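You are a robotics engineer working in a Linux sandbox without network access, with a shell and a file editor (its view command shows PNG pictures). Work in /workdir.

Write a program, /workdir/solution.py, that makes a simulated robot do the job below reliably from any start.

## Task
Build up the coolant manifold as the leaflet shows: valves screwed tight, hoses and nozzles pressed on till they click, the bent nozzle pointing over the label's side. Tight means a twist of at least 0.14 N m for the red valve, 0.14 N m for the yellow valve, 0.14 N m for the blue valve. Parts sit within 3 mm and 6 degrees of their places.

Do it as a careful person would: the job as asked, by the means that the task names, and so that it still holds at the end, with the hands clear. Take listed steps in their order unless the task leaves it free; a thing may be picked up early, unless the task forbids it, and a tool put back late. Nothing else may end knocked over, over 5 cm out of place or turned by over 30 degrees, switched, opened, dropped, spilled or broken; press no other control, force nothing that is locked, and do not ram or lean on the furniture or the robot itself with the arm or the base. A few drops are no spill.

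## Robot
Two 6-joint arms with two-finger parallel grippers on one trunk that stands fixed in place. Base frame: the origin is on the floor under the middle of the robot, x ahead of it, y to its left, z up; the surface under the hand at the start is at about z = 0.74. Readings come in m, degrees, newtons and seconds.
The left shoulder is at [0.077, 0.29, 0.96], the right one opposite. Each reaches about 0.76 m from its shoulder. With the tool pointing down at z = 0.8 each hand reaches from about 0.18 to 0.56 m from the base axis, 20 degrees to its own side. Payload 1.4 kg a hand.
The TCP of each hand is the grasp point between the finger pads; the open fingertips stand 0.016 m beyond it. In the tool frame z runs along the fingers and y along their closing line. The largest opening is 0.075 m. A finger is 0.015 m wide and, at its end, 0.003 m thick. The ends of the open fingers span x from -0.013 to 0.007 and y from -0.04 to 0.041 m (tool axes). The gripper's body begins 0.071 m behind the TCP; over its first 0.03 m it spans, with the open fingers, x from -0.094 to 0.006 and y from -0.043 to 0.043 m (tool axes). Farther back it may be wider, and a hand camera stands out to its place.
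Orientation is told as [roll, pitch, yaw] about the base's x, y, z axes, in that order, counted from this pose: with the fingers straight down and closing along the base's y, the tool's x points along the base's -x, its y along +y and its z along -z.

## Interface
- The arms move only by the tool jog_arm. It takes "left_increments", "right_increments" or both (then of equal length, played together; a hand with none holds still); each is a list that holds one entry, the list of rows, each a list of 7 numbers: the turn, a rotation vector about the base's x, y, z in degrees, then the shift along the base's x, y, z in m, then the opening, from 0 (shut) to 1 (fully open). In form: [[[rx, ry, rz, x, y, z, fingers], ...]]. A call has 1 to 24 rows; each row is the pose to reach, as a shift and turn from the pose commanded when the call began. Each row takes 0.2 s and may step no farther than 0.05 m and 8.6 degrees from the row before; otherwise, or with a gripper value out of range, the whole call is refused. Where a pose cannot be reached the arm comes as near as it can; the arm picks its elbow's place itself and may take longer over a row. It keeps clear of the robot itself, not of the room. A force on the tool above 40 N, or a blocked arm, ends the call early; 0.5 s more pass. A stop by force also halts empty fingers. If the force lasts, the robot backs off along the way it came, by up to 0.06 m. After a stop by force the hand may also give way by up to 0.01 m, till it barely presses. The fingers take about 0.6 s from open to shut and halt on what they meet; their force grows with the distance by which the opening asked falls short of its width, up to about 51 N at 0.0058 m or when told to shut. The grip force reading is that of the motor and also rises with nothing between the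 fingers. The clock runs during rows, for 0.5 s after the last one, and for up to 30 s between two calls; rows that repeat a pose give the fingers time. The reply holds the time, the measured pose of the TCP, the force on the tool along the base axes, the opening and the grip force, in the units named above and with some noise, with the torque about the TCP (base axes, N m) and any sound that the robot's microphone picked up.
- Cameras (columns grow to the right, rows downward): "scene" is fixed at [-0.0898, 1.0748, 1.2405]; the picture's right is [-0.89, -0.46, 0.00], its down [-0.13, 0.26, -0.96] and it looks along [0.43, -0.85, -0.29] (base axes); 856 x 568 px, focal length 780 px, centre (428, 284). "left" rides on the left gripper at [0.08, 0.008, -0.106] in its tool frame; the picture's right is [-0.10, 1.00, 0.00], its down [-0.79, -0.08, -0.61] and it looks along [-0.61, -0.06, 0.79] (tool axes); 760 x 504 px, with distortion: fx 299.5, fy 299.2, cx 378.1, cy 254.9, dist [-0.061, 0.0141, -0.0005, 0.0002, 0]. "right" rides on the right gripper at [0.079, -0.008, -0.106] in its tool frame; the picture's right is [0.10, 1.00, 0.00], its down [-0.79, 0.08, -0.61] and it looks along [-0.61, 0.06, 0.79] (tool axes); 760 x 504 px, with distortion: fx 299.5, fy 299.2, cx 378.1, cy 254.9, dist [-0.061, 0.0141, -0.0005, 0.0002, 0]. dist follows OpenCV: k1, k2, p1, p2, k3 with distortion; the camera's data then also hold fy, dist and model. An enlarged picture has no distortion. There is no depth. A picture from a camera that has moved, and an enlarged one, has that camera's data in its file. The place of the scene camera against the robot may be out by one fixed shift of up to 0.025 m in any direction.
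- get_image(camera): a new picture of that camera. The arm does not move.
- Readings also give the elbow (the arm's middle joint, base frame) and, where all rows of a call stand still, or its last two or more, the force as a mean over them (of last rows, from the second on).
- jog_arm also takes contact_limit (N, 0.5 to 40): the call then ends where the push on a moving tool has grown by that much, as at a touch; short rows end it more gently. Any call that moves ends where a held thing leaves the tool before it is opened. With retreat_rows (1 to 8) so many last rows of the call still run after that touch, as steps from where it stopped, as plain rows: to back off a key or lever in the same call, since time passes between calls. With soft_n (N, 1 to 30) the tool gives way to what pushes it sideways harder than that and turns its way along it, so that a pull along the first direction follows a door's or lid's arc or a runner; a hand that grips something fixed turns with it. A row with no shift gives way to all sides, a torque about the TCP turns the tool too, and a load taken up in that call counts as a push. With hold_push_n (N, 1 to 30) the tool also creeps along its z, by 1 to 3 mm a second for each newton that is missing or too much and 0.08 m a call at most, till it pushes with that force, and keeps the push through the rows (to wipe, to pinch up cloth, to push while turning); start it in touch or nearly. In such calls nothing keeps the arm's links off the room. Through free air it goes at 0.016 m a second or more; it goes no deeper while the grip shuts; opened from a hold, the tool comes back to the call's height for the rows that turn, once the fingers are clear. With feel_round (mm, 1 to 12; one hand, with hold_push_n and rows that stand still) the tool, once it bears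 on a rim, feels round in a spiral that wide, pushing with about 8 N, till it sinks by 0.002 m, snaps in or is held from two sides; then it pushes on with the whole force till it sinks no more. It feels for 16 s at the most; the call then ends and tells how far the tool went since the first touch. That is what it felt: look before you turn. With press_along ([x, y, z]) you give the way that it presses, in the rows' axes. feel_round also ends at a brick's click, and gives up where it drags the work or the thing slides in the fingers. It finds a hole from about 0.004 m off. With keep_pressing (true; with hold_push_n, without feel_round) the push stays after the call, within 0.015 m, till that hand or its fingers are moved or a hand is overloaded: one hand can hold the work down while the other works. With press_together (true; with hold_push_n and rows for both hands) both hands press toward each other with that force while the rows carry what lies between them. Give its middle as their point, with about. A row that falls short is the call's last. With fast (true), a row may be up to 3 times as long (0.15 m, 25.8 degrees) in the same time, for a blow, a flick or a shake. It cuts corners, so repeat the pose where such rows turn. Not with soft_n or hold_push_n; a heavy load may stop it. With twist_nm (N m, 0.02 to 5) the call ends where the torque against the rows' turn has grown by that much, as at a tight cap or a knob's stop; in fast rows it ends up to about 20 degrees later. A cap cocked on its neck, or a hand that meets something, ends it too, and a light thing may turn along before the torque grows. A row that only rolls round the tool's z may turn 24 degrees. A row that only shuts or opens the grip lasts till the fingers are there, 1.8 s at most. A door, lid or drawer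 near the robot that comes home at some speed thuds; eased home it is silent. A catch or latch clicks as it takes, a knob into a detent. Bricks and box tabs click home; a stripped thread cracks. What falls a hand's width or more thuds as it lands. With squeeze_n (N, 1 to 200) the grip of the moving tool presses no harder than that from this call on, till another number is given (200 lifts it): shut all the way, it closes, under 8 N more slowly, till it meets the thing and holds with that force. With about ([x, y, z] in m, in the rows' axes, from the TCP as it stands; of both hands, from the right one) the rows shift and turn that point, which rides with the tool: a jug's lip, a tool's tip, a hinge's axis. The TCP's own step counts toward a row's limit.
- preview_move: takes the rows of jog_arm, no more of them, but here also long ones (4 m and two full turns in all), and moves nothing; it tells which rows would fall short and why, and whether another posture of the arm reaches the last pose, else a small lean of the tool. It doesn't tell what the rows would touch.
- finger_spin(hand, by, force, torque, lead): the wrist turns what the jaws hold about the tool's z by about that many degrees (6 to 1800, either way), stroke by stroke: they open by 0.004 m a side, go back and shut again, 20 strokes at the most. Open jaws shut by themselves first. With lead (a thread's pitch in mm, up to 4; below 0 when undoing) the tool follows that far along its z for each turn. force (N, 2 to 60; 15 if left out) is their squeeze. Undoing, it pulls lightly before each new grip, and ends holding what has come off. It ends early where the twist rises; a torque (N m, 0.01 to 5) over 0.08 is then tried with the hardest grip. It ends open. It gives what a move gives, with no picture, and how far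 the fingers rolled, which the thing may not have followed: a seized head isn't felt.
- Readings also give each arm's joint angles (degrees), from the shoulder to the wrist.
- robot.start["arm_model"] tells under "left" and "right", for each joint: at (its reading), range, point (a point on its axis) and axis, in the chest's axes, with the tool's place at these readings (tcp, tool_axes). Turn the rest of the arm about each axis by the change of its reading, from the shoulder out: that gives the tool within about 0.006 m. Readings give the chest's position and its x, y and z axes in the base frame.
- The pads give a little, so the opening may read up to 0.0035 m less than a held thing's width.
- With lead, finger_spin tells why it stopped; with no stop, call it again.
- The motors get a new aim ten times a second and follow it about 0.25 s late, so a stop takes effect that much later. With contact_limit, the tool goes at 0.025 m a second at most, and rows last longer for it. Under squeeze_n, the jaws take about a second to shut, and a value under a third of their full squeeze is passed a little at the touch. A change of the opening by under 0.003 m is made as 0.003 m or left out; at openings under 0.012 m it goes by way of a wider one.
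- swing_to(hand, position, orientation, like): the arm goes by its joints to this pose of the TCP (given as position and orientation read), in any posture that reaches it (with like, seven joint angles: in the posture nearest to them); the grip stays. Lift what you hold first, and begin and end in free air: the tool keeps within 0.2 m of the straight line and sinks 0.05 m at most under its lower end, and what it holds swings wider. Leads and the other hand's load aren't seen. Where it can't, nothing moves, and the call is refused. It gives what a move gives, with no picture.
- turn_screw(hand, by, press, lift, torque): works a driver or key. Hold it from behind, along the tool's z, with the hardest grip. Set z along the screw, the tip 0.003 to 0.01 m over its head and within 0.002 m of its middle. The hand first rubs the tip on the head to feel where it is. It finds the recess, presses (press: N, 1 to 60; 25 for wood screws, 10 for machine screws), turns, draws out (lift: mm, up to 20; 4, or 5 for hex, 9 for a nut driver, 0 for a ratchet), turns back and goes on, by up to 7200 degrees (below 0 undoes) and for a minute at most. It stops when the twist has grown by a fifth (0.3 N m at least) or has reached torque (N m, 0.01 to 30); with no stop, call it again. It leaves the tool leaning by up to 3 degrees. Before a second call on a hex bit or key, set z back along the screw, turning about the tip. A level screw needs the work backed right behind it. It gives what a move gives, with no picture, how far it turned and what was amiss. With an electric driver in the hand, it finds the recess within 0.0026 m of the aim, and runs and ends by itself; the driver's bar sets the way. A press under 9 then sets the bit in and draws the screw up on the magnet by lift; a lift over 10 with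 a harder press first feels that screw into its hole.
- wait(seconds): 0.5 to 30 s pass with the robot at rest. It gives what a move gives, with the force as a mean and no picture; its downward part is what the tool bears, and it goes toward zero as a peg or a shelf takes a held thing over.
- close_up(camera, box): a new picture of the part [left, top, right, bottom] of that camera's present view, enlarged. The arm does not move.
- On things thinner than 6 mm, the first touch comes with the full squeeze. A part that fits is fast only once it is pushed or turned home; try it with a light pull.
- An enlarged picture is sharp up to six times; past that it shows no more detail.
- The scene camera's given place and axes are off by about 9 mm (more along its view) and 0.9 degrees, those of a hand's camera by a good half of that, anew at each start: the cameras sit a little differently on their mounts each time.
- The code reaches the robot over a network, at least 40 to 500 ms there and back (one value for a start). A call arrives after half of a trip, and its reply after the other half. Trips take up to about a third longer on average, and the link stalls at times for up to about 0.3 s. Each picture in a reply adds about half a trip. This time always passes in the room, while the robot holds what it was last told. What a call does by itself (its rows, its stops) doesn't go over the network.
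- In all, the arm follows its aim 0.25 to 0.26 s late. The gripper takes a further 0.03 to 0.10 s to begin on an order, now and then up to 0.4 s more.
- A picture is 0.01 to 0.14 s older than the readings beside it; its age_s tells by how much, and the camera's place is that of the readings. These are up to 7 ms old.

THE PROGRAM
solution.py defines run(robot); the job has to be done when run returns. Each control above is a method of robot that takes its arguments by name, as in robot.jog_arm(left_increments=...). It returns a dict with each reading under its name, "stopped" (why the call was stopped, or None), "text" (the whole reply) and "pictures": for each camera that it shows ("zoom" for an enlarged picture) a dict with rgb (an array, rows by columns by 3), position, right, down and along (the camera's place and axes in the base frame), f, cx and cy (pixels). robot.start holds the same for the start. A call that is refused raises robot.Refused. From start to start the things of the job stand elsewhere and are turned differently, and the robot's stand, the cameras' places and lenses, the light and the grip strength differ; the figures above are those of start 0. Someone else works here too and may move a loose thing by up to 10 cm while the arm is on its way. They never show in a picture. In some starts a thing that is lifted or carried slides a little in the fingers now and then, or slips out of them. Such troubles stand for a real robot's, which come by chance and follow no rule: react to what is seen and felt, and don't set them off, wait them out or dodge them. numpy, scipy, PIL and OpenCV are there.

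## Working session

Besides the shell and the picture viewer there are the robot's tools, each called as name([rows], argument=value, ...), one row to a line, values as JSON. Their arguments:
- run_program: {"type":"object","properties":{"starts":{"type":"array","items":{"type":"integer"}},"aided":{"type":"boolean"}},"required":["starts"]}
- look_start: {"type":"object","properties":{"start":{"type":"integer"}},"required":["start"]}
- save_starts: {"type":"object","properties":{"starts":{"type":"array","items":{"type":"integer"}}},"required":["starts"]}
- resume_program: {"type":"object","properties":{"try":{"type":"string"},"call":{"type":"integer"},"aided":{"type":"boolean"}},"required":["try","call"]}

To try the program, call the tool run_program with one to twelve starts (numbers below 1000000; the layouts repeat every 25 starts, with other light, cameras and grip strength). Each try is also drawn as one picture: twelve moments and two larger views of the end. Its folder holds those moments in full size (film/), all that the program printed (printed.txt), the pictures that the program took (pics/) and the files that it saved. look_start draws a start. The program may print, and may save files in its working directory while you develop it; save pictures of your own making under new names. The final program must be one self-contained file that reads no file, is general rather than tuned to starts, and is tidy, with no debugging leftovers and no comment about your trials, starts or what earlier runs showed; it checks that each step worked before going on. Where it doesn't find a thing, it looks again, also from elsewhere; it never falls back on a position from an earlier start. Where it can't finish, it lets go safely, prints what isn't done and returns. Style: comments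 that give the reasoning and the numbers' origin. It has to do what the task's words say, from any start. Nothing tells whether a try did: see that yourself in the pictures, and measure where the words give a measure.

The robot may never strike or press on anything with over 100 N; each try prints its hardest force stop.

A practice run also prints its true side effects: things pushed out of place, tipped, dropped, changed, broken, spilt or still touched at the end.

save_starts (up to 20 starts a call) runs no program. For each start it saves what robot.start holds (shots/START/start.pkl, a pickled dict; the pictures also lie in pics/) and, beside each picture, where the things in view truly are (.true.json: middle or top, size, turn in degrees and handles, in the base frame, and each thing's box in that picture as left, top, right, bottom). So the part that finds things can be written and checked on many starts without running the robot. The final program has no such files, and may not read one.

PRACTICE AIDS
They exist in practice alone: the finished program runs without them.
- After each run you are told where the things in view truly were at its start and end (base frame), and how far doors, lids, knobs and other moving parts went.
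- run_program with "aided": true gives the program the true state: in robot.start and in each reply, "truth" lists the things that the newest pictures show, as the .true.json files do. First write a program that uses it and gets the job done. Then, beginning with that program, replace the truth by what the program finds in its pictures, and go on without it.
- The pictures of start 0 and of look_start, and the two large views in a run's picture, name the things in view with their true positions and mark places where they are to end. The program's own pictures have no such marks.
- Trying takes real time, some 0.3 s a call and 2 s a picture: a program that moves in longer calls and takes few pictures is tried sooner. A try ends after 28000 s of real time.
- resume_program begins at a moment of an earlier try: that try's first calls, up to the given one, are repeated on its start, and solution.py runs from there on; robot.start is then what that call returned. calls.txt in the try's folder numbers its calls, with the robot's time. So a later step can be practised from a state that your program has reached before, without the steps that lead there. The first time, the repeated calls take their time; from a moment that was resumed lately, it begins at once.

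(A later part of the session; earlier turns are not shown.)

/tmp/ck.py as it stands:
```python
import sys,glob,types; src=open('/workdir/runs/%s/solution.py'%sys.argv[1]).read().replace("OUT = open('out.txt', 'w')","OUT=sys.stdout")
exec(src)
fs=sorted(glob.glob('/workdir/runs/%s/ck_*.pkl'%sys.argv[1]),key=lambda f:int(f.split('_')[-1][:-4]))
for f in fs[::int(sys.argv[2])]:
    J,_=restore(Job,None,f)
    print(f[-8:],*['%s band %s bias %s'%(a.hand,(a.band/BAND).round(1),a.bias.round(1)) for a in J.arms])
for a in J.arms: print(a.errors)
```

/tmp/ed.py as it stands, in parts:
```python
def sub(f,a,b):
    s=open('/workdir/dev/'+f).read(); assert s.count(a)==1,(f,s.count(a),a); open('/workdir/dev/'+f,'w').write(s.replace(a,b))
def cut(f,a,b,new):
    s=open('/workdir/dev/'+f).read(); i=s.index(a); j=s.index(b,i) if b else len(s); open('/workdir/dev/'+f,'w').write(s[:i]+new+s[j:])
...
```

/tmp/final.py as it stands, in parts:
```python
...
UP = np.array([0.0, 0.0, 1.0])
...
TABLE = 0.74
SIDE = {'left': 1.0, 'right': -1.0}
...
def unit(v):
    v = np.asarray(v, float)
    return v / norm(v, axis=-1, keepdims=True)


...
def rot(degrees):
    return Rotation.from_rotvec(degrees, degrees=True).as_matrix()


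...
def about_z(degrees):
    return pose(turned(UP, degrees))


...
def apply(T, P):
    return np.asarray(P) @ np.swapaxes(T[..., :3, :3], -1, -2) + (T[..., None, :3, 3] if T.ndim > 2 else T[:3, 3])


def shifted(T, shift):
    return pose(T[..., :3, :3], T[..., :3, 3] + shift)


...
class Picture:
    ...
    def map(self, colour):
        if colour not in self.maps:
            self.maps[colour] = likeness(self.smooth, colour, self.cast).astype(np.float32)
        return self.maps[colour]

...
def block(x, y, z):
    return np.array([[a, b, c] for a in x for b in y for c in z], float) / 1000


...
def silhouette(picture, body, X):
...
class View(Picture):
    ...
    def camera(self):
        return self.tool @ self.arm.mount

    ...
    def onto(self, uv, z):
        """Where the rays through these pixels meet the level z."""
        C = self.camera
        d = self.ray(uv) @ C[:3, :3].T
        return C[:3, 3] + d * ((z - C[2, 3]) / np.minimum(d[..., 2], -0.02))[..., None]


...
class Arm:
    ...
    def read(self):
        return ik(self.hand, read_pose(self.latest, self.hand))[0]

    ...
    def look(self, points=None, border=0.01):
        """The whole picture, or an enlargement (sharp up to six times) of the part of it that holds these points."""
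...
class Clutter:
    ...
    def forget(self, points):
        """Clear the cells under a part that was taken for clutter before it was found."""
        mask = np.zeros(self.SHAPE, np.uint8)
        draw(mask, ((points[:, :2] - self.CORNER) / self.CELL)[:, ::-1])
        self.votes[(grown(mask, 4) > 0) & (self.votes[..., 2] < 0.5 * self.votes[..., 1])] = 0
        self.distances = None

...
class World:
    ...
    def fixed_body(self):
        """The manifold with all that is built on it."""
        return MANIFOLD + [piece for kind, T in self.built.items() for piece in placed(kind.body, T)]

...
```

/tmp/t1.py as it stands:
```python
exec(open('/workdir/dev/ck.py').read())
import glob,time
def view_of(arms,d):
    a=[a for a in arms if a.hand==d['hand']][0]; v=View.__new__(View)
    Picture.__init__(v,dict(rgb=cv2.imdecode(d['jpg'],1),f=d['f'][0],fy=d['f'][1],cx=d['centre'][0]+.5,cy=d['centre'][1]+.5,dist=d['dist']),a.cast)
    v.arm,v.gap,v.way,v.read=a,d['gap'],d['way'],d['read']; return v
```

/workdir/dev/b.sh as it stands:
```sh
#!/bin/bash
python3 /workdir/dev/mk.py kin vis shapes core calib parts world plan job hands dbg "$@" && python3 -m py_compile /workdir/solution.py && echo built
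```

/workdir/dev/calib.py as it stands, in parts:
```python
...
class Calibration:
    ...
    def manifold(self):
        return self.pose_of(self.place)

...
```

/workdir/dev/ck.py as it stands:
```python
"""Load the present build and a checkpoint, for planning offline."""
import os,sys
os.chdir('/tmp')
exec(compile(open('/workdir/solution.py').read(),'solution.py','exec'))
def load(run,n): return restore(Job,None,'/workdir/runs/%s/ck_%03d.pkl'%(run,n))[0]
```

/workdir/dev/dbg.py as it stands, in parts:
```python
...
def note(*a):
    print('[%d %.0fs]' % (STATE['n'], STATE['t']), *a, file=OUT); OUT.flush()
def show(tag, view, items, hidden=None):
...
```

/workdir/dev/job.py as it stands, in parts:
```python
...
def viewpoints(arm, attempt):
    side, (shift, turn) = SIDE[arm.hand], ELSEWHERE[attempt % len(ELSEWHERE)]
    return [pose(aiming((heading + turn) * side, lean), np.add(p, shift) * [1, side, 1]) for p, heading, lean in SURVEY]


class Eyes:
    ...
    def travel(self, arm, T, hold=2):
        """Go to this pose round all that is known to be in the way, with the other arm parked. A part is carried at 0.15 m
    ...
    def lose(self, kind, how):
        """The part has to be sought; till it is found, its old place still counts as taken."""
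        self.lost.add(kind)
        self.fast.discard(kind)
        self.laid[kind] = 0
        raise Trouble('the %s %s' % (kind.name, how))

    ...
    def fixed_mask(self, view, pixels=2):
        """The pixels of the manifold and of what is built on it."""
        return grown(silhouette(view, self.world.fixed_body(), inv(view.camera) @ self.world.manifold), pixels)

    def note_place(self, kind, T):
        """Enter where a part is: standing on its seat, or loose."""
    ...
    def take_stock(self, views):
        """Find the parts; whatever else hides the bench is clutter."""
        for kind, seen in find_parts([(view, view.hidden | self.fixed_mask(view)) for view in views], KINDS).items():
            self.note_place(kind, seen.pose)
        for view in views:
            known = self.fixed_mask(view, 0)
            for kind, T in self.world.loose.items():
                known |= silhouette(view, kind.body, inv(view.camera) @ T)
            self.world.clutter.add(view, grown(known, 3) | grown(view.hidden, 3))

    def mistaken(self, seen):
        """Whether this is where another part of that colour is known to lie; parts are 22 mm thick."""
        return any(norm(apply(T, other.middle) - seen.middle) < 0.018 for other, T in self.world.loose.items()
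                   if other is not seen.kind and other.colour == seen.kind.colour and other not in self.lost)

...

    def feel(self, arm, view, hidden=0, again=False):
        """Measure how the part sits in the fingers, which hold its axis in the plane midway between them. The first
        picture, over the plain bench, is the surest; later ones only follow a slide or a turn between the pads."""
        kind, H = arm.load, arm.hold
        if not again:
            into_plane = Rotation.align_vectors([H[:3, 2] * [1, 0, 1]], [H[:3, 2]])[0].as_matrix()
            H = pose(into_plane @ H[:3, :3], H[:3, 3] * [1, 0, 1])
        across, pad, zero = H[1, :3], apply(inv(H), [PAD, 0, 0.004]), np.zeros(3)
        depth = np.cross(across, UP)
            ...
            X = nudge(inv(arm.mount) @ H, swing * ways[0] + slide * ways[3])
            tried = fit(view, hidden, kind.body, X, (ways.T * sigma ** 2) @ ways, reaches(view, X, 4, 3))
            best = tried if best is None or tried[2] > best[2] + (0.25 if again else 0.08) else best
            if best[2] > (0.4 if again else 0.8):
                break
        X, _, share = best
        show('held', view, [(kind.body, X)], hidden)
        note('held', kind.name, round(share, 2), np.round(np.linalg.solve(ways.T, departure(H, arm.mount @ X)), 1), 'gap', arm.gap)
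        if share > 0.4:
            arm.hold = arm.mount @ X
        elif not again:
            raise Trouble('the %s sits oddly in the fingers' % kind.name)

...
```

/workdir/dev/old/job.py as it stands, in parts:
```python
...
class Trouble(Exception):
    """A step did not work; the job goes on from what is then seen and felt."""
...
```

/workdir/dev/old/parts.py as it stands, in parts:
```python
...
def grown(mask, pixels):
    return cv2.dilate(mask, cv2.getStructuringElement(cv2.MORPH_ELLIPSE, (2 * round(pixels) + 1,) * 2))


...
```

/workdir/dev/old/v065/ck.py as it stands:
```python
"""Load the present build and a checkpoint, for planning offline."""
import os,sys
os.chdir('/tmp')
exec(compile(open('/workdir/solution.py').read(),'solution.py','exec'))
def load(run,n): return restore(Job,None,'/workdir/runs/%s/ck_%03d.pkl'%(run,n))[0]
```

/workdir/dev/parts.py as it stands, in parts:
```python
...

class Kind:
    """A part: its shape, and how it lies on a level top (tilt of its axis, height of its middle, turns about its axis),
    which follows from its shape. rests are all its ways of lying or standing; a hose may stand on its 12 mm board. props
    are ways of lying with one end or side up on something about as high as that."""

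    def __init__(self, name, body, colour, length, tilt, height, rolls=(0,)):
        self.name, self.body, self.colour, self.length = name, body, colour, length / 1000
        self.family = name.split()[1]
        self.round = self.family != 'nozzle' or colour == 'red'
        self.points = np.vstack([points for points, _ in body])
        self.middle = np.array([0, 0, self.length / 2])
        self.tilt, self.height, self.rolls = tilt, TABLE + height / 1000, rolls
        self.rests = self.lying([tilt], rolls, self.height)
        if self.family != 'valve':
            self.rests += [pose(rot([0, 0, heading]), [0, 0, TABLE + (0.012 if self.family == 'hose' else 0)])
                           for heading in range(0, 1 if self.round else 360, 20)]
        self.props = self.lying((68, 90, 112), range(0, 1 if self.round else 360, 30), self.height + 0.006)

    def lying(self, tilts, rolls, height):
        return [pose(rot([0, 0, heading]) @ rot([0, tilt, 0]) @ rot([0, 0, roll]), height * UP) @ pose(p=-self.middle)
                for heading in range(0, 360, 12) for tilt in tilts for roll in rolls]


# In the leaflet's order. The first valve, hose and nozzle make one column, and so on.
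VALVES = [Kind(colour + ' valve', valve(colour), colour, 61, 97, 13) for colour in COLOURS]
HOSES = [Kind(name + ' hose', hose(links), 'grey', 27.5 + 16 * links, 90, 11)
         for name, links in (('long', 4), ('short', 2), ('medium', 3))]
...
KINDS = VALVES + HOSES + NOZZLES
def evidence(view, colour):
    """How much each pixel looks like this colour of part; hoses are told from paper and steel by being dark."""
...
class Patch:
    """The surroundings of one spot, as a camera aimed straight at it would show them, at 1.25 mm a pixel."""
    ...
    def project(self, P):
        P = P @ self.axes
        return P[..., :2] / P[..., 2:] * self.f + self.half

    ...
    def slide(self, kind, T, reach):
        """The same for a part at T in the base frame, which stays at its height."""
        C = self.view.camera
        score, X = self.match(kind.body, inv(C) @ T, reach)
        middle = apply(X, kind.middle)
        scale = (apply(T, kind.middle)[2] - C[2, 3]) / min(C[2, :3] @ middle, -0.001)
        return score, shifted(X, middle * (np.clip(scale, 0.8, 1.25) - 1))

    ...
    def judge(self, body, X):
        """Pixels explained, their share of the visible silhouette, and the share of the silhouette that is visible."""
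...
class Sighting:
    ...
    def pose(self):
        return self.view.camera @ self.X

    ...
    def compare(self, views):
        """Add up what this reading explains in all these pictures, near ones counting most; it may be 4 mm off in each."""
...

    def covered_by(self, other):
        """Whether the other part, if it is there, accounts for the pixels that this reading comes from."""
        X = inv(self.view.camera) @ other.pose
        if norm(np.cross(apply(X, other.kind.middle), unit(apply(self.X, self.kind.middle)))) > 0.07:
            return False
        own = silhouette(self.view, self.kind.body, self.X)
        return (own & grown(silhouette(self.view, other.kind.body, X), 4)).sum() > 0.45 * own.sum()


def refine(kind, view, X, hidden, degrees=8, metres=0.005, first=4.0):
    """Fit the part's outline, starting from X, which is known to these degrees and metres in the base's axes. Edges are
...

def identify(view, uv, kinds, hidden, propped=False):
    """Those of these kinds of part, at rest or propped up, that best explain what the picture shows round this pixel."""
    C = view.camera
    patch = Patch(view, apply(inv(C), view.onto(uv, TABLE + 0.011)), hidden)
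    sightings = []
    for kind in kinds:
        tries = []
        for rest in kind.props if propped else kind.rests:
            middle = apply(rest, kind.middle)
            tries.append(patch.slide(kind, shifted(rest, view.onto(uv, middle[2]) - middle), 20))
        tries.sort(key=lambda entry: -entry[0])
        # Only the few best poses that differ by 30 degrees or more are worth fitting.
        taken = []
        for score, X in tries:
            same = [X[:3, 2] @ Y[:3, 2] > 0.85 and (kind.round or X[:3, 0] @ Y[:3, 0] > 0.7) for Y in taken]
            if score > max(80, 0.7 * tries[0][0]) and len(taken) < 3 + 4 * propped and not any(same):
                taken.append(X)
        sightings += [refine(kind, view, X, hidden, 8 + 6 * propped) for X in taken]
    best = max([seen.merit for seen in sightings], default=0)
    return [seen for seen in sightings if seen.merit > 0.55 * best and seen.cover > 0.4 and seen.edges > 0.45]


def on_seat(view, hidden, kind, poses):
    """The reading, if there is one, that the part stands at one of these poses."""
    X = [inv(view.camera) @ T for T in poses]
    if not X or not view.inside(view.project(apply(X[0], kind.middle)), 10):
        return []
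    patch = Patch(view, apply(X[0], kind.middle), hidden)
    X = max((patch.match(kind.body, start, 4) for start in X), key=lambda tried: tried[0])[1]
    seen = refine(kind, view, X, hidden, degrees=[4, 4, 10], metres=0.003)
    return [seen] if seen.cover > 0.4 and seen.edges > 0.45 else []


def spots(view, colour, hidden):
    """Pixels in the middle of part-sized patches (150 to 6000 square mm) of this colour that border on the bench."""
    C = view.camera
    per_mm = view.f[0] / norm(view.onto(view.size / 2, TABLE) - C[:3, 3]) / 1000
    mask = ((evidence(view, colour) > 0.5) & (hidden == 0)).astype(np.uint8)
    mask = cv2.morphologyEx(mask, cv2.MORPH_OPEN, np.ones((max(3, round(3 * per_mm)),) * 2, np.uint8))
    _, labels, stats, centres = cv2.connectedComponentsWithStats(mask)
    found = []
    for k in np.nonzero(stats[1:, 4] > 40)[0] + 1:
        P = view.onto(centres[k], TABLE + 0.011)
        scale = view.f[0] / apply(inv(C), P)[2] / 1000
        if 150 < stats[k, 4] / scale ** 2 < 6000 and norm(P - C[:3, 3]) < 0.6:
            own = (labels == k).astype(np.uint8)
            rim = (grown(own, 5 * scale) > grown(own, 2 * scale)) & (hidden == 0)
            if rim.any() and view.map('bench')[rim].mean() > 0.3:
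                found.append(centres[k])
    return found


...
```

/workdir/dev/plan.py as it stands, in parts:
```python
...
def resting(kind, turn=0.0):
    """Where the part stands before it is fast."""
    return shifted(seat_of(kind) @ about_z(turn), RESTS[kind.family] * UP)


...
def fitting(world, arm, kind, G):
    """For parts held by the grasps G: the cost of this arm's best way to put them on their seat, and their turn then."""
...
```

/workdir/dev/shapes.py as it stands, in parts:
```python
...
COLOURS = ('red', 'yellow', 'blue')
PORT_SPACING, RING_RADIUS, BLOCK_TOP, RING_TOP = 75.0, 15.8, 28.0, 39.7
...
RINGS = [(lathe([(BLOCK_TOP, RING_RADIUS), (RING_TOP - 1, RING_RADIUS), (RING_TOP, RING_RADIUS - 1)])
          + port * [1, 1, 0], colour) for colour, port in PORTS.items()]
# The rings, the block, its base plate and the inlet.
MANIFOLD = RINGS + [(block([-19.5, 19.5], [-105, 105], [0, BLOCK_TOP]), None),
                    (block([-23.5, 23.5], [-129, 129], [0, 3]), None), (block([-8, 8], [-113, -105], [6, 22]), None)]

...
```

View /tmp/m.png

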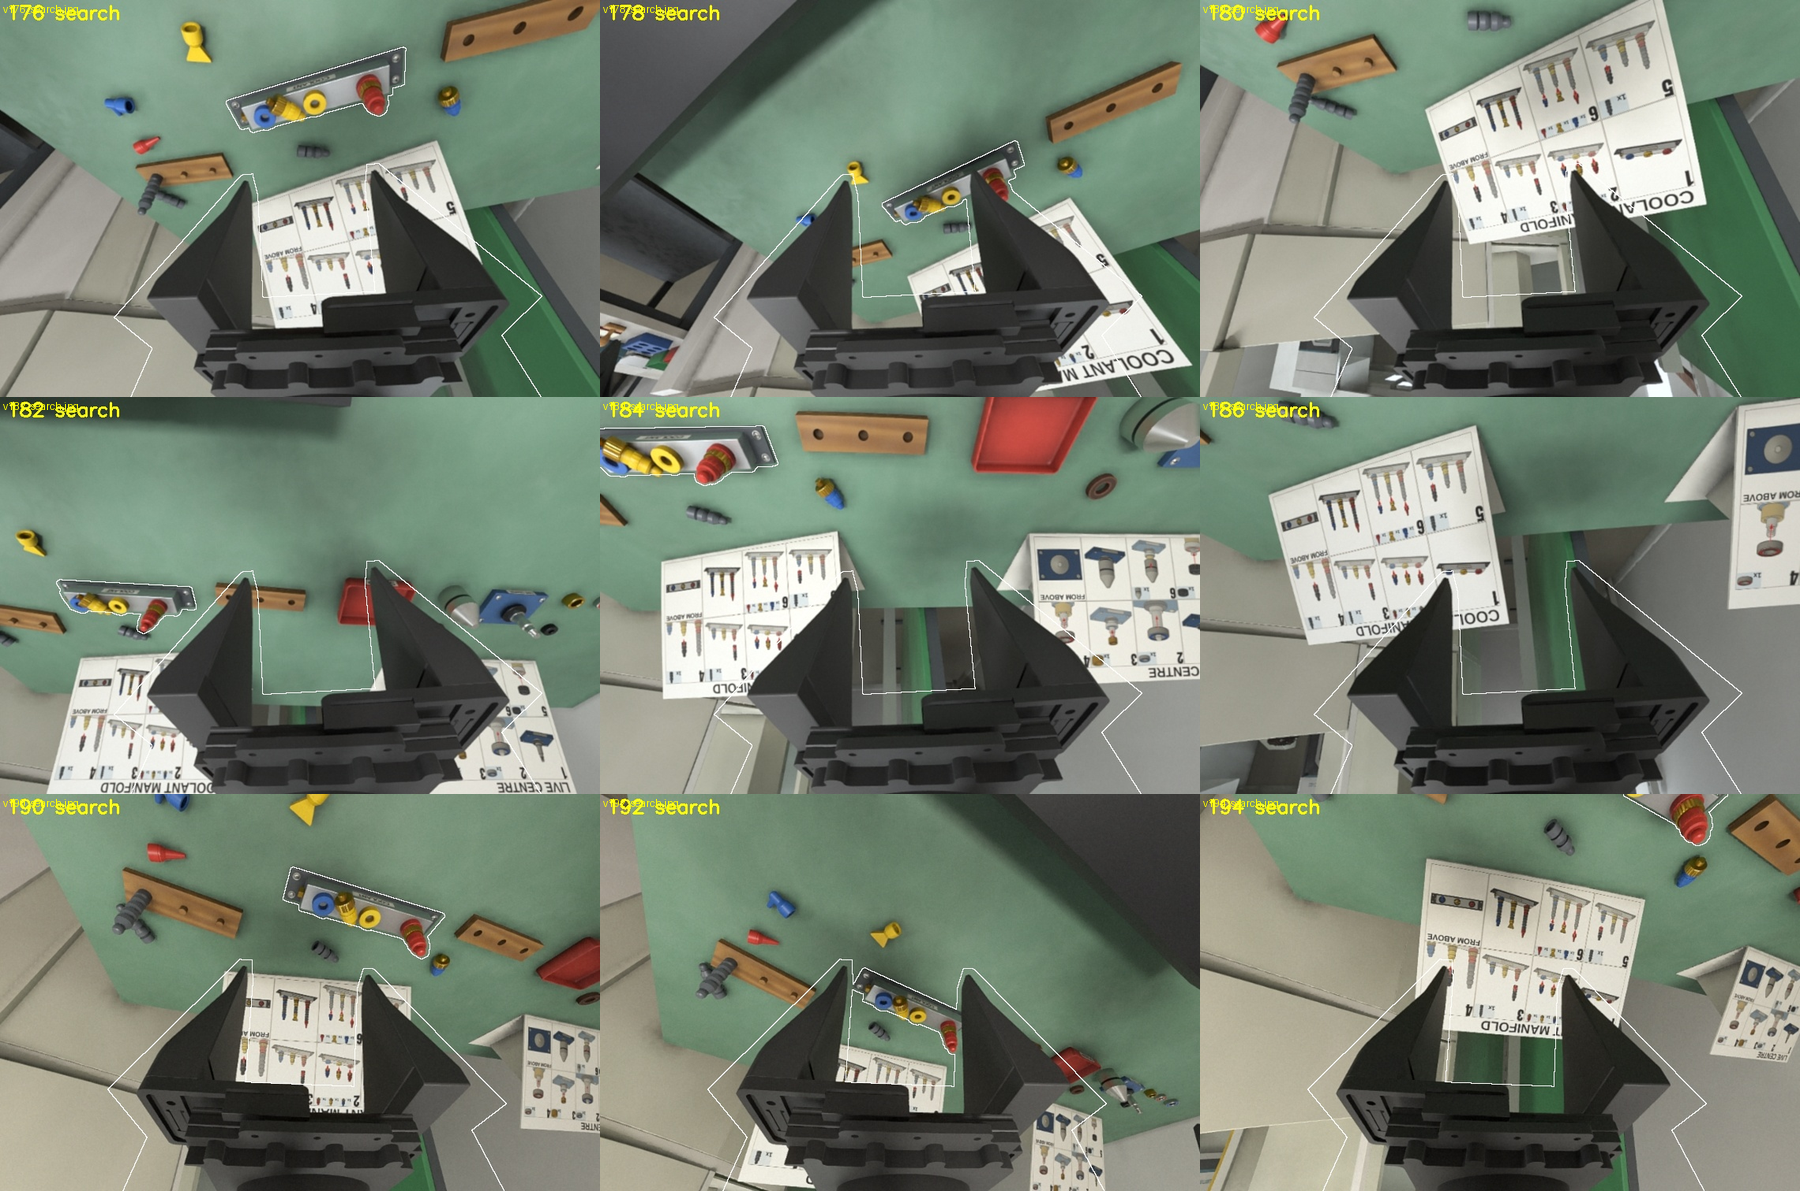

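```bash
cd /workdir/dev; mkdir -p old/v070; cp *.py old/v070/; cat > /tmp/e1.py <<'EOF'
exec(open('/tmp/ed.py').read())
cut('parts.py','class Kind:','# In the leaflet\'s order.','''class Kind:
    """A part: its shape, and how it lies on a level top (tilt of its axis, height of its middle, turns about its axis),
    which follows from its shape. rests are all its ways of lying or standing; a hose may also stand on its 12 mm board.
    turns are poses about its middle in all directions, for a part that has fallen onto or against something."""

    def __init__(self, name, body, colour, length, tilt, height, rolls=(0,)):
        self.name, self.body, self.colour, self.length = name, body, colour, length / 1000
        self.family = name.split()[1]
        self.round = self.family != 'nozzle' or colour == 'red'
        self.points = np.vstack([points for points, _ in body])
        self.middle = np.array([0, 0, self.length / 2])
        self.tilt, self.height, self.rolls = tilt, TABLE + height / 1000, rolls
        self.rests = [shifted(T, self.height * UP) for T in self.tilted(tilt, rolls, 12)]
        for foot in {'valve': (), 'hose': (0, 0.012), 'nozzle': (0,)}[self.family]:
            self.rests += [shifted(about_z(turn), (TABLE + foot) * UP) for turn in range(0, 1 if self.round else 360, 20)]
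        self.turns = [T for tilt in range(10, 180, 20) for T in self.tilted(tilt, range(0, 1 if self.round else 360, 30), 16)]

    def tilted(self, tilt, rolls, spacing):
        """Poses about the middle with the axis at this tilt, and so many degrees apart."""
        headings = np.linspace(0, 360, round(360 * np.sin(np.radians(tilt)) / spacing), endpoint=False)
        return [pose(rot([0, 0, heading]) @ rot([0, tilt, 0]) @ rot([0, 0, roll])) @ pose(p=-self.middle)
                for heading in headings for roll in rolls]


''')
sub('parts.py','''    def covered_by(self, other):''','''    def plumb(self, views):
        """Move this reading along its line of sight, to the height at which all these pictures bear it out best."""
        X, eye = self.X, self.view.camera[2, 3]
        middle, depth = apply(X, self.kind.middle), eye - self.middle[2]
        tries = []
        for level in TABLE + np.arange(0.008, 0.065, 0.004):
            self.X = shifted(X, middle * ((eye - level) / depth - 1))
            self.compare(views)
            tries.append((self.support, self.X))
        self.support, self.X = max(tries, key=lambda tried: tried[0])

    def covered_by(self, other):''')
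cut('parts.py','def identify(','def on_seat(','''def identify(view, uv, kinds, hidden, level=None):
    """Those of these kinds of part that best explain what the picture shows round this pixel: at rest or, if a level is
    given, turned any way with their middle within a centimetre or so of it."""
    patch = Patch(view, apply(inv(view.camera), view.onto(uv, level or TABLE + 0.011)), hidden)
    most, degrees, metres = (7, 14, [0.008, 0.008, 0.012]) if level else (3, 8, 0.005)
    sightings = []
    for kind in kinds:
        tries = []
        for T in [shifted(T, level * UP) for T in kind.turns] if level else kind.rests:
            middle = apply(T, kind.middle)
            tries.append(patch.slide(kind, shifted(T, view.onto(uv, middle[2]) - middle), 20))
        tries.sort(key=lambda entry: -entry[0])
        # Only the few best poses that differ by 30 degrees or more, or stand at another height, are worth fitting.
        taken = []
        for score, X in tries:
            same = [X[:3, 2] @ Y[:3, 2] > 0.85 and (kind.round or X[:3, 0] @ Y[:3, 0] > 0.7)
                    and abs(view.camera[2] @ (X - Y) @ [*kind.middle, 1]) < 0.008 for Y in taken]
            if score > max(80, 0.7 * tries[0][0]) and len(taken) < most and not any(same):
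                taken.append(X)
        sightings += [refine(kind, view, X, hidden, degrees, metres) for X in taken]
    best = max([seen.merit for seen in sightings], default=0)
    return [seen for seen in sightings if seen.merit > 0.55 * best and seen.cover > 0.4 and seen.edges > 0.45]


''')
cut('parts.py','def spots(',None,'''def spots(view, colour, hidden, anywhere=False):
    """Pixels in the middle of part-sized patches (150 to 6000 square mm) of this colour that border on the bench or,
    anywhere, also on wood or on what is hidden. That leaves out the parts that the leaflet shows."""
    C = view.camera
    per_mm = view.f[0] / norm(view.onto(view.size / 2, TABLE) - C[:3, 3]) / 1000
    mask = ((evidence(view, colour) > 0.5) & (hidden == 0)).astype(np.uint8)
    mask = cv2.morphologyEx(mask, cv2.MORPH_OPEN, np.ones((max(3, round(3 * per_mm)),) * 2, np.uint8))
    _, labels, stats, centres = cv2.connectedComponentsWithStats(mask)
    ground = np.maximum(view.map('bench'), anywhere * np.maximum(view.map('wood'), 0.6 * hidden))
    found = []
    for k in np.nonzero(stats[1:, 4] > 40)[0] + 1:
        P = view.onto(centres[k], TABLE + 0.011)
        scale = view.f[0] / apply(inv(C), P)[2] / 1000
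        if 150 < stats[k, 4] / scale ** 2 < 6000 and norm(P - C[:3, 3]) < 0.6:
            own = (labels == k).astype(np.uint8)
            rim = (grown(own, 5 * scale) > grown(own, 2 * scale)) & (anywhere | (hidden == 0))
            if rim.any() and ground[rim].mean() > 0.3:
                found.append(centres[k])
    return found


def readings(view, hidden, kinds):
    """All readings of parts at rest, of these kinds of one colour, in a picture."""
    return [seen for uv in spots(view, kinds[0].colour, hidden) for seen in identify(view, uv, kinds, hidden)]


def assign(sightings, kinds):
    """Each kind takes its best reading that no other has taken; of all orders of choosing, the best in sum wins."""
    sightings, best = sorted(sightings, key=lambda seen: -seen.support), (0, {})
    for order in itertools.permutations(kinds):
        chosen = {}
        for kind in order:
            for seen in sightings:
                if seen.kind is kind and seen.support > 0 and not any(
                        seen.covered_by(other) or other.covered_by(seen) for other in chosen.values()):
                    chosen[kind] = seen
                    break
        best = max(best, (sum(seen.support for seen in chosen.values()), chosen), key=lambda entry: entry[0])
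    return best[1]


def find_parts(views):
    """The parts at rest in (view, hidden pixels) pairs. One picture can't tell a standing hose from one that lies
    pointing away, so every reading of every picture is held against all the other pictures."""
    found = {}
    for colour in (*COLOURS, 'grey'):
        alike = [kind for kind in KINDS if kind.colour == colour]
        sightings = [seen for view, hidden in views for seen in readings(view, hidden, alike)]
        for seen in sightings:
            seen.compare(views)
        found.update(assign(sightings, alike))
    return found
''')
sub('job.py','for view in views], KINDS).items():','for view in views]).items():')
cut('job.py','    def mistaken(self, seen):','    def feel(','''    def blind(self, view, kind):
        """The pixels that tell nothing about a loose part: those of the hand and of the manifold, but for where the part's
        colours show in front of a piece of the manifold that has other colours. Brass and yellow look alike, the inlet
        is brass, and the manifold is dark grey but for the top of its block."""
        X, fixed = inv(view.camera) @ self.world.manifold, self.fixed_mask(view)
        per_mm, colours = view.f[0] / norm(X[:3, 3]) / 1000, {colour for _, colour in kind.body if colour}
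        shows = np.maximum.reduce([evidence(view, colour) for colour in colours]) > 0.5
        if kind.family == 'hose':
            top = [piece for piece in self.world.fixed_body() if piece[1]] + [(block([-16, 16], [-102, 102], [BLOCK_TOP]), None)]
            shows &= silhouette(view, top, X) > 0
        colours |= {'brass', 'yellow'} if colours & {'brass', 'yellow'} else set()
        alike = [piece for piece in self.world.fixed_body() + [INLET] if piece[1] in colours]
        alike = grown(silhouette(view, alike, X), 2 * per_mm)
        own = cv2.morphologyEx((shows > alike).astype(np.uint8), cv2.MORPH_OPEN, np.ones((round(3 * per_mm) + 1,) * 2, np.uint8))
        return view.hidden | (fixed & (alike | (grown(own, 2 + 3 * per_mm) == 0)))

    def lies_at(self, kind, seen):
        """Whether a reading is of the place where this part is known to lie; parts are 22 mm thick."""
        known = kind in self.world.loose and kind not in self.lost
        return known and norm(apply(self.world.loose[kind], kind.middle) - seen.middle) < 0.018

    def namesakes(self, seen):
        """The other parts of that colour that are known to lie where this reading is."""
        return [other for other in KINDS if other is not seen.kind and other.colour == seen.kind.colour
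                and self.lies_at(other, seen)]

    def astray(self, kind, views):
        """Readings, in the newest of these pictures, of a part that may lie any way up, and up to 65 mm high."""
        view, hidden = views[-1]
        for other, T in self.world.loose.items():
            if other.colour == kind.colour and other not in self.lost:
                hidden = hidden | grown(silhouette(view, other.body, inv(view.camera) @ T), 3)
        sightings = [seen for uv in spots(view, kind.colour, hidden, anywhere=True)
                     for seen in identify(view, uv, [kind], hidden, TABLE + 0.028) if seen.good]
        for seen in sightings:
            seen.plumb(views)
        return sightings

    def recognise(self, kind, views, sightings):
        """The best reading of a lost part, with the newest of these pictures added to the sightings. A reading counts a
        quarter more where that part is known to lie, and an odd way of lying has to be a quarter better than a plain one."""
        alike = [other for other in KINDS if other.colour == kind.colour and other not in self.world.built]
        seats = [self.world.manifold @ resting(kind, turn) for turn in range(0, 1 if kind.round else 360, 30)]
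        sightings += readings(*views[-1], alike) + on_seat(*views[-1], kind, seats)
        if len(views) < 2:
            return None
        for seen in sightings:
            seen.compare(views)
            seen.support *= 1.25 if self.lies_at(seen.kind, seen) else 1
        odd = self.astray(kind, views)
        for seen in odd:
            seen.support /= 1.25
        return assign(sightings + odd, alike).get(kind)

    def search(self, kind):
        """Look for a part that is not where it was, first near that place and then all over the bench; it may also have
        stayed on its seat. It takes two pictures, and a reading that explains half a nozzle's pixels (80). Only after a
        round in vain may that be where another part was thought to lie."""
        spot, views, sightings = self.last_seen.setdefault(kind, self.world.manifold[:3, 3]), [], []
        for arm in sorted(self.arms, key=lambda arm: -SIDE[arm.hand] * spot[1]):
            arm.opening = 1.0
            poses = [shifted(T, 0.03 * UP) for T in viewpoints(arm, self.vain[kind])]
            for T in sorted(poses, key=lambda T: -unit(apply(inv(T @ arm.mount), spot)) @ unit([0, -0.25, 1])):
                self.travel(arm, T, hold=3)
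                view = arm.look()
                views.append((view, self.blind(view, kind)))
                show('search', view, [], views[-1][1])
                seen = self.recognise(kind, views, sightings)
                if seen and seen.good and seen.support > 80 and (self.vain[kind] or not self.namesakes(seen)):
                    note('found', kind.name, 1000 * seen.middle, 1000 * (seen.middle - spot), np.round([seen.cover, seen.edges, seen.support], 2), 'tilt', round(np.degrees(np.arccos(seen.pose[2, 2]))))
                    self.lost.update(self.namesakes(seen))
                    self.note_place(kind, seen.pose)
                    return self.world.clutter.forget(apply(seen.pose, kind.points))
        self.vain[kind] += 1
        raise Trouble('the %s is nowhere to be seen' % kind.name)

    def recheck(self, view, kind):
        """The best reading of a loose part in a picture of its place, or None if that is hidden, and the share of it that
        is in view. A part that neither lies nor stands on the bench has a less sure height."""
        T = self.world.loose[kind]
        X, level = inv(view.camera) @ T, apply(T, kind.middle)[2]
        raised, middle = T[2, 2] < 0.95 and level > TABLE + 0.018, apply(X, kind.middle)
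        hidden = self.blind(view, kind) if raised else view.hidden | self.fixed_mask(view)
        for other, place in self.world.loose.items():
            Y = inv(view.camera) @ place
            if other is not kind and other not in self.lost and (
                    other.colour == kind.colour or apply(Y, other.middle)[2] < middle[2] - 0.025):
                hidden |= silhouette(view, other.body, Y)
        patch, uv = Patch(view, middle, hidden), view.project(middle)
        visible = patch.judge(kind.body, X)[2]
        if visible < 0.25:
            return None, visible
        degrees, metres = (10, 0.006) if raised else ([4, 4, 10], [0.005, 0.005, 0.0025])
        seen = max((refine(kind, view, start, hidden, degrees, metres, first=5) for start in (X, patch.slide(kind, T, 10)[1])),
                   key=lambda seen: seen.merit)
        # After a poor fit, and for a nozzle that may have rocked over, all ways of lying get their chance; a part that fits
        # none of them may have come to lean on something.
        for height in (None, max(level, TABLE + 0.017)):
            if min(seen.cover, seen.edges) < 0.7 or not (kind.round or height or raised):
                note('doubt', height, np.round([seen.cover, seen.edges, seen.visible], 2))
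                others = identify(view, uv, [kind], hidden, height)
                seen = max([seen, *others, refine(kind, view, seen.X, hidden, 12, first=5)], key=lambda seen: seen.merit)
        # The hoses differ only by their links, each a sixth of the longest.
        rivals = [other for other in HOSES if kind in HOSES and other is not kind and other in self.world.loose]
        for rival in identify(view, uv, rivals, hidden):
            note('rival', rival.kind.name, round(rival.merit / max(seen.merit, 1), 2), rival.good)
            if rival.good and rival.merit > (1.1 if seen.kind is kind else 1) * seen.merit:
                seen = rival
        show('sight', view, [(seen.kind.body, seen.X)], hidden)
        return seen, visible

    def sight(self, arm, kind):
        """Measure a loose part in an enlarged picture of where it should be; gives whether that worked. If its place is in
        plain view and the part is not there, someone has moved it, or it has rolled."""
        T = self.world.loose[kind]
        seen, visible = self.recheck(arm.look(apply(T, kind.points), 0.018), kind)
        if not seen:
            note('sight', kind.name, 'hidden')
            return False
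        note('sight', kind.name, seen.good, np.round([seen.cover, seen.edges, seen.visible], 2), np.round(1000 * (seen.middle - apply(T, kind.middle)), 1), 'tilt', round(np.degrees(np.arccos(seen.pose[2, 2]))), 'z', round(1000 * seen.middle[2], 1))
        if seen.good and not self.namesakes(seen):
            self.note_place(seen.kind, seen.pose)
            if seen.kind is not kind:
                del self.world.loose[kind]
                self.lose(kind, 'has been mixed up with the ' + seen.kind.name)
        elif visible > 0.5:
            self.lose(kind, 'is not where it was')
        return seen.good

''')
sub('job.py','''        if share > 0.4:
            arm.hold = arm.mount @ X''','''        if share > (0.4 if again else 0.55):
            arm.hold = arm.mount @ X''')
sub('shapes.py','''# The rings, the block, its base plate and the inlet.
MANIFOLD = RINGS + [(block([-19.5, 19.5], [-105, 105], [0, BLOCK_TOP]), None),
                    (block([-23.5, 23.5], [-129, 129], [0, 3]), None), (block([-8, 8], [-113, -105], [6, 22]), None)]''','''INLET = block([-8, 8], [-113, -105], [6, 22])
# The rings, the block, its base plate and the inlet.
MANIFOLD = RINGS + [(block([-19.5, 19.5], [-105, 105], [0, BLOCK_TOP]), None),
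                    (block([-23.5, 23.5], [-129, 129], [0, 3]), None), (INLET, None)]''')
sub('job.py','+ [INLET] if','+ [(INLET, \'brass\')] if')
EOF
python3 /tmp/e1.py && ./b.sh y2
cat > /tmp/t3.py <<'EOF'
exec(open('/tmp/t1.py').read())
run,ck,k=sys.argv[1],int(sys.argv[2]),int(sys.argv[3]); kind=KINDS[k]
J=load(run,ck); print(kind.name,[x.name for x in J.lost])
fs=[f for f in sorted(glob.glob(f'/workdir/runs/{run}/d*_search.pkl')) if int(f.split('/')[-1][1:].split('_')[0])>ck][:int(sys.argv[4])]
views,S=[],[]
for f in fs:
    view=view_of(J.arms,pickle.load(open(f,'rb'))); t=time.time()
    views.append((view,J.blind(view,kind))); seen=J.recognise(kind,views,S)
    STATE['n']=int(f.split('/')[-1][1:].split('_')[0])
    print(STATE['n'],round(time.time()-t,1),seen and (seen.good,np.round([seen.cover,seen.edges,seen.visible,seen.support],2),1000*seen.middle,seen.pose[:3,2],J.namesakes(seen)))
    show('t',view,[(kind.body,inv(view.camera)@seen.pose)] if seen else [],views[-1][1])
EOF
rm -f /tmp/v*_t.jpg; python3 /tmp/t3.py 070_start820 173 1 12; python3 /tmp/t3.py 070_start808 380 3 12; grep -h "yellow\|long" /workdir/runs/070_start820/calls.txt | head -3
```

```text
built
yellow valve ['yellow valve']
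176 0.5 None
178 1.5 (np.True_, array([  0.81,   0.93,   1.  , 504.8 ]), array([482.87,  14.88, 754.02]), array([ 0.79,  0.6 , -0.11]), [])
180 0.1 (np.True_, array([  0.81,   0.93,   1.  , 504.8 ]), array([482.87,  14.88, 754.02]), array([ 0.79,  0.6 , -0.11]), [])
182 0.3 (np.True_, array([  0.81,   0.93,   1.  , 527.16]), array([482.87,  14.88, 754.02]), array([ 0.79,  0.6 , -0.11]), [])
184 1.6 (np.True_, array([  0.81,   0.93,   1.  , 510.83]), array([482.87,  14.88, 754.02]), array([ 0.79,  0.6 , -0.11]), [])
186 0.2 (np.True_, array([  0.81,   0.93,   1.  , 510.83]), array([482.87,  14.88, 754.02]), array([ 0.79,  0.6 , -0.11]), [])
190 2.7 (np.True_, array([  0.78,   0.97,   1.  , 483.65]), array([466.07,  26.66, 772.  ]), array([ 0.77,  0.64, -0.1 ]), [])
192 1.9 (np.True_, array([  0.73,   0.93,   0.99, 439.96]), array([468.68,  29.05, 772.  ]), array([ 0.76,  0.64, -0.08]), [])
194 1.0 (np.True_, array([  0.81,   0.93,   1.  , 413.7 ]), array([482.87,  14.88, 754.02]), array([ 0.79,  0.6 , -0.11]), [])
196 0.6 (np.True_, array([  0.81,   0.93,   1.  , 413.7 ]), array([482.87,  14.88, 754.02]), array([ 0.79,  0.6 , -0.11]), [])
198 0.4 (np.True_, array([  0.81,   0.93,   1.  , 408.04]), array([482.87,  14.88, 754.02]), array([ 0.79,  0.6 , -0.11]), [])
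200 0.4 (np.True_, array([  0.81,   0.93,   1.  , 408.04]), array([482.87,  14.88, 754.02]), array([ 0.79,  0.6 , -0.11]), [])
long hose ['long hose']
385 0.5 None
387 1.7 (np.True_, array([  0.77,   1.  ,   0.88, 417.6 ]), array([ 553.28, -125.61,  784.93]), array([-0.01, -0.  ,  1.  ]), [])
389 0.9 (np.True_, array([  0.77,   1.  ,   0.88, 417.6 ]), array([ 553.28, -125.61,  784.93]), array([-0.01, -0.  ,  1.  ]), [])
391 4.2 (np.True_, array([  0.77,   1.  ,   0.88, 600.75]), array([ 553.28, -125.61,  784.93]), array([-0.01, -0.  ,  1.  ]), [])
395 1.9 (np.True_, array([  0.77,   1.  ,   0.88, 600.75]), array([ 553.28, -125.61,  784.93]), array([-0.01, -0.  ,  1.  ]), [])
397 2.2 (np.True_, array([  0.77,   1.  ,   0.88, 651.48]), array([ 553.28, -125.61,  784.93]), array([-0.01, -0.  ,  1.  ]), [])
401 3.8 (np.True_, array([  0.77,   1.  ,   0.88, 690.95]), array([ 553.28, -125.61,  784.93]), array([-0.01, -0.  ,  1.  ]), [])
403 4.4 (np.True_, array([  0.66,   0.99,   1.  , 740.83]), array([ 555.47, -124.89,  782.87]), array([0.02, 0.  , 1.  ]), [])
405 4.4 (np.True_, array([  0.66,   0.99,   1.  , 752.52]), array([ 555.47, -124.89,  782.87]), array([0.02, 0.  , 1.  ]), [])
445 6.9 (np.True_, array([  0.66,   0.99,   1.  , 777.01]), array([ 555.47, -124.89,  782.87]), array([0.02, 0.  , 1.  ]), [])
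447 9.4 (np.True_, array([  0.66,   0.99,   1.  , 784.6 ]), array([ 555.47, -124.89,  782.87]), array([0.02, 0.  , 1.  ]), [])
452 9.8 (np.True_, array([  0.66,   0.99,   1.  , 803.5 ]), array([ 555.47, -124.89,  782.87]), array([0.02, 0.  , 1.  ]), [])
```

```bash
cd /tmp; cat > /tmp/crop.py <<'EOF'
import sys,cv2,numpy as np
out=[]
for a in sys.argv[1:]:
    f,x,y,r=a.split(':'); x,y,r=int(x),int(y),int(r); im=cv2.imread(f); im=cv2.copyMakeBorder(im,r,r,r,r,0)
    out.append(cv2.resize(im[y:y+2*r,x:x+2*r],(520,520),interpolation=cv2.INTER_CUBIC))
while len(out)%3: out.append(out[0]*0)
cv2.imwrite('/tmp/m.png',np.vstack([np.hstack(out[i:i+3]) for i in range(0,len(out),3)]))
EOF
python3 crop.py v176_t.jpg:370:135:70 v178_t.jpg:420:260:70 v182_t.jpg:125:260:70 v184_t.jpg:50:75:70 v190_t.jpg:440:140:70 v192_t.jpg:385:270:70; python3 - <<'EOF'
exec(open('/tmp/t1.py').read())
J=load('070_start820',173); print(J.world.manifold*[1,1,1,1000], TABLE)
EOF
```

```text
[[   1.      0.01    0.    467.25]
 [  -0.01    1.     -0.     64.29]
 [  -0.      0.      1.    740.  ]
 [   0.      0.      0.   1000.  ]] 0.74
```

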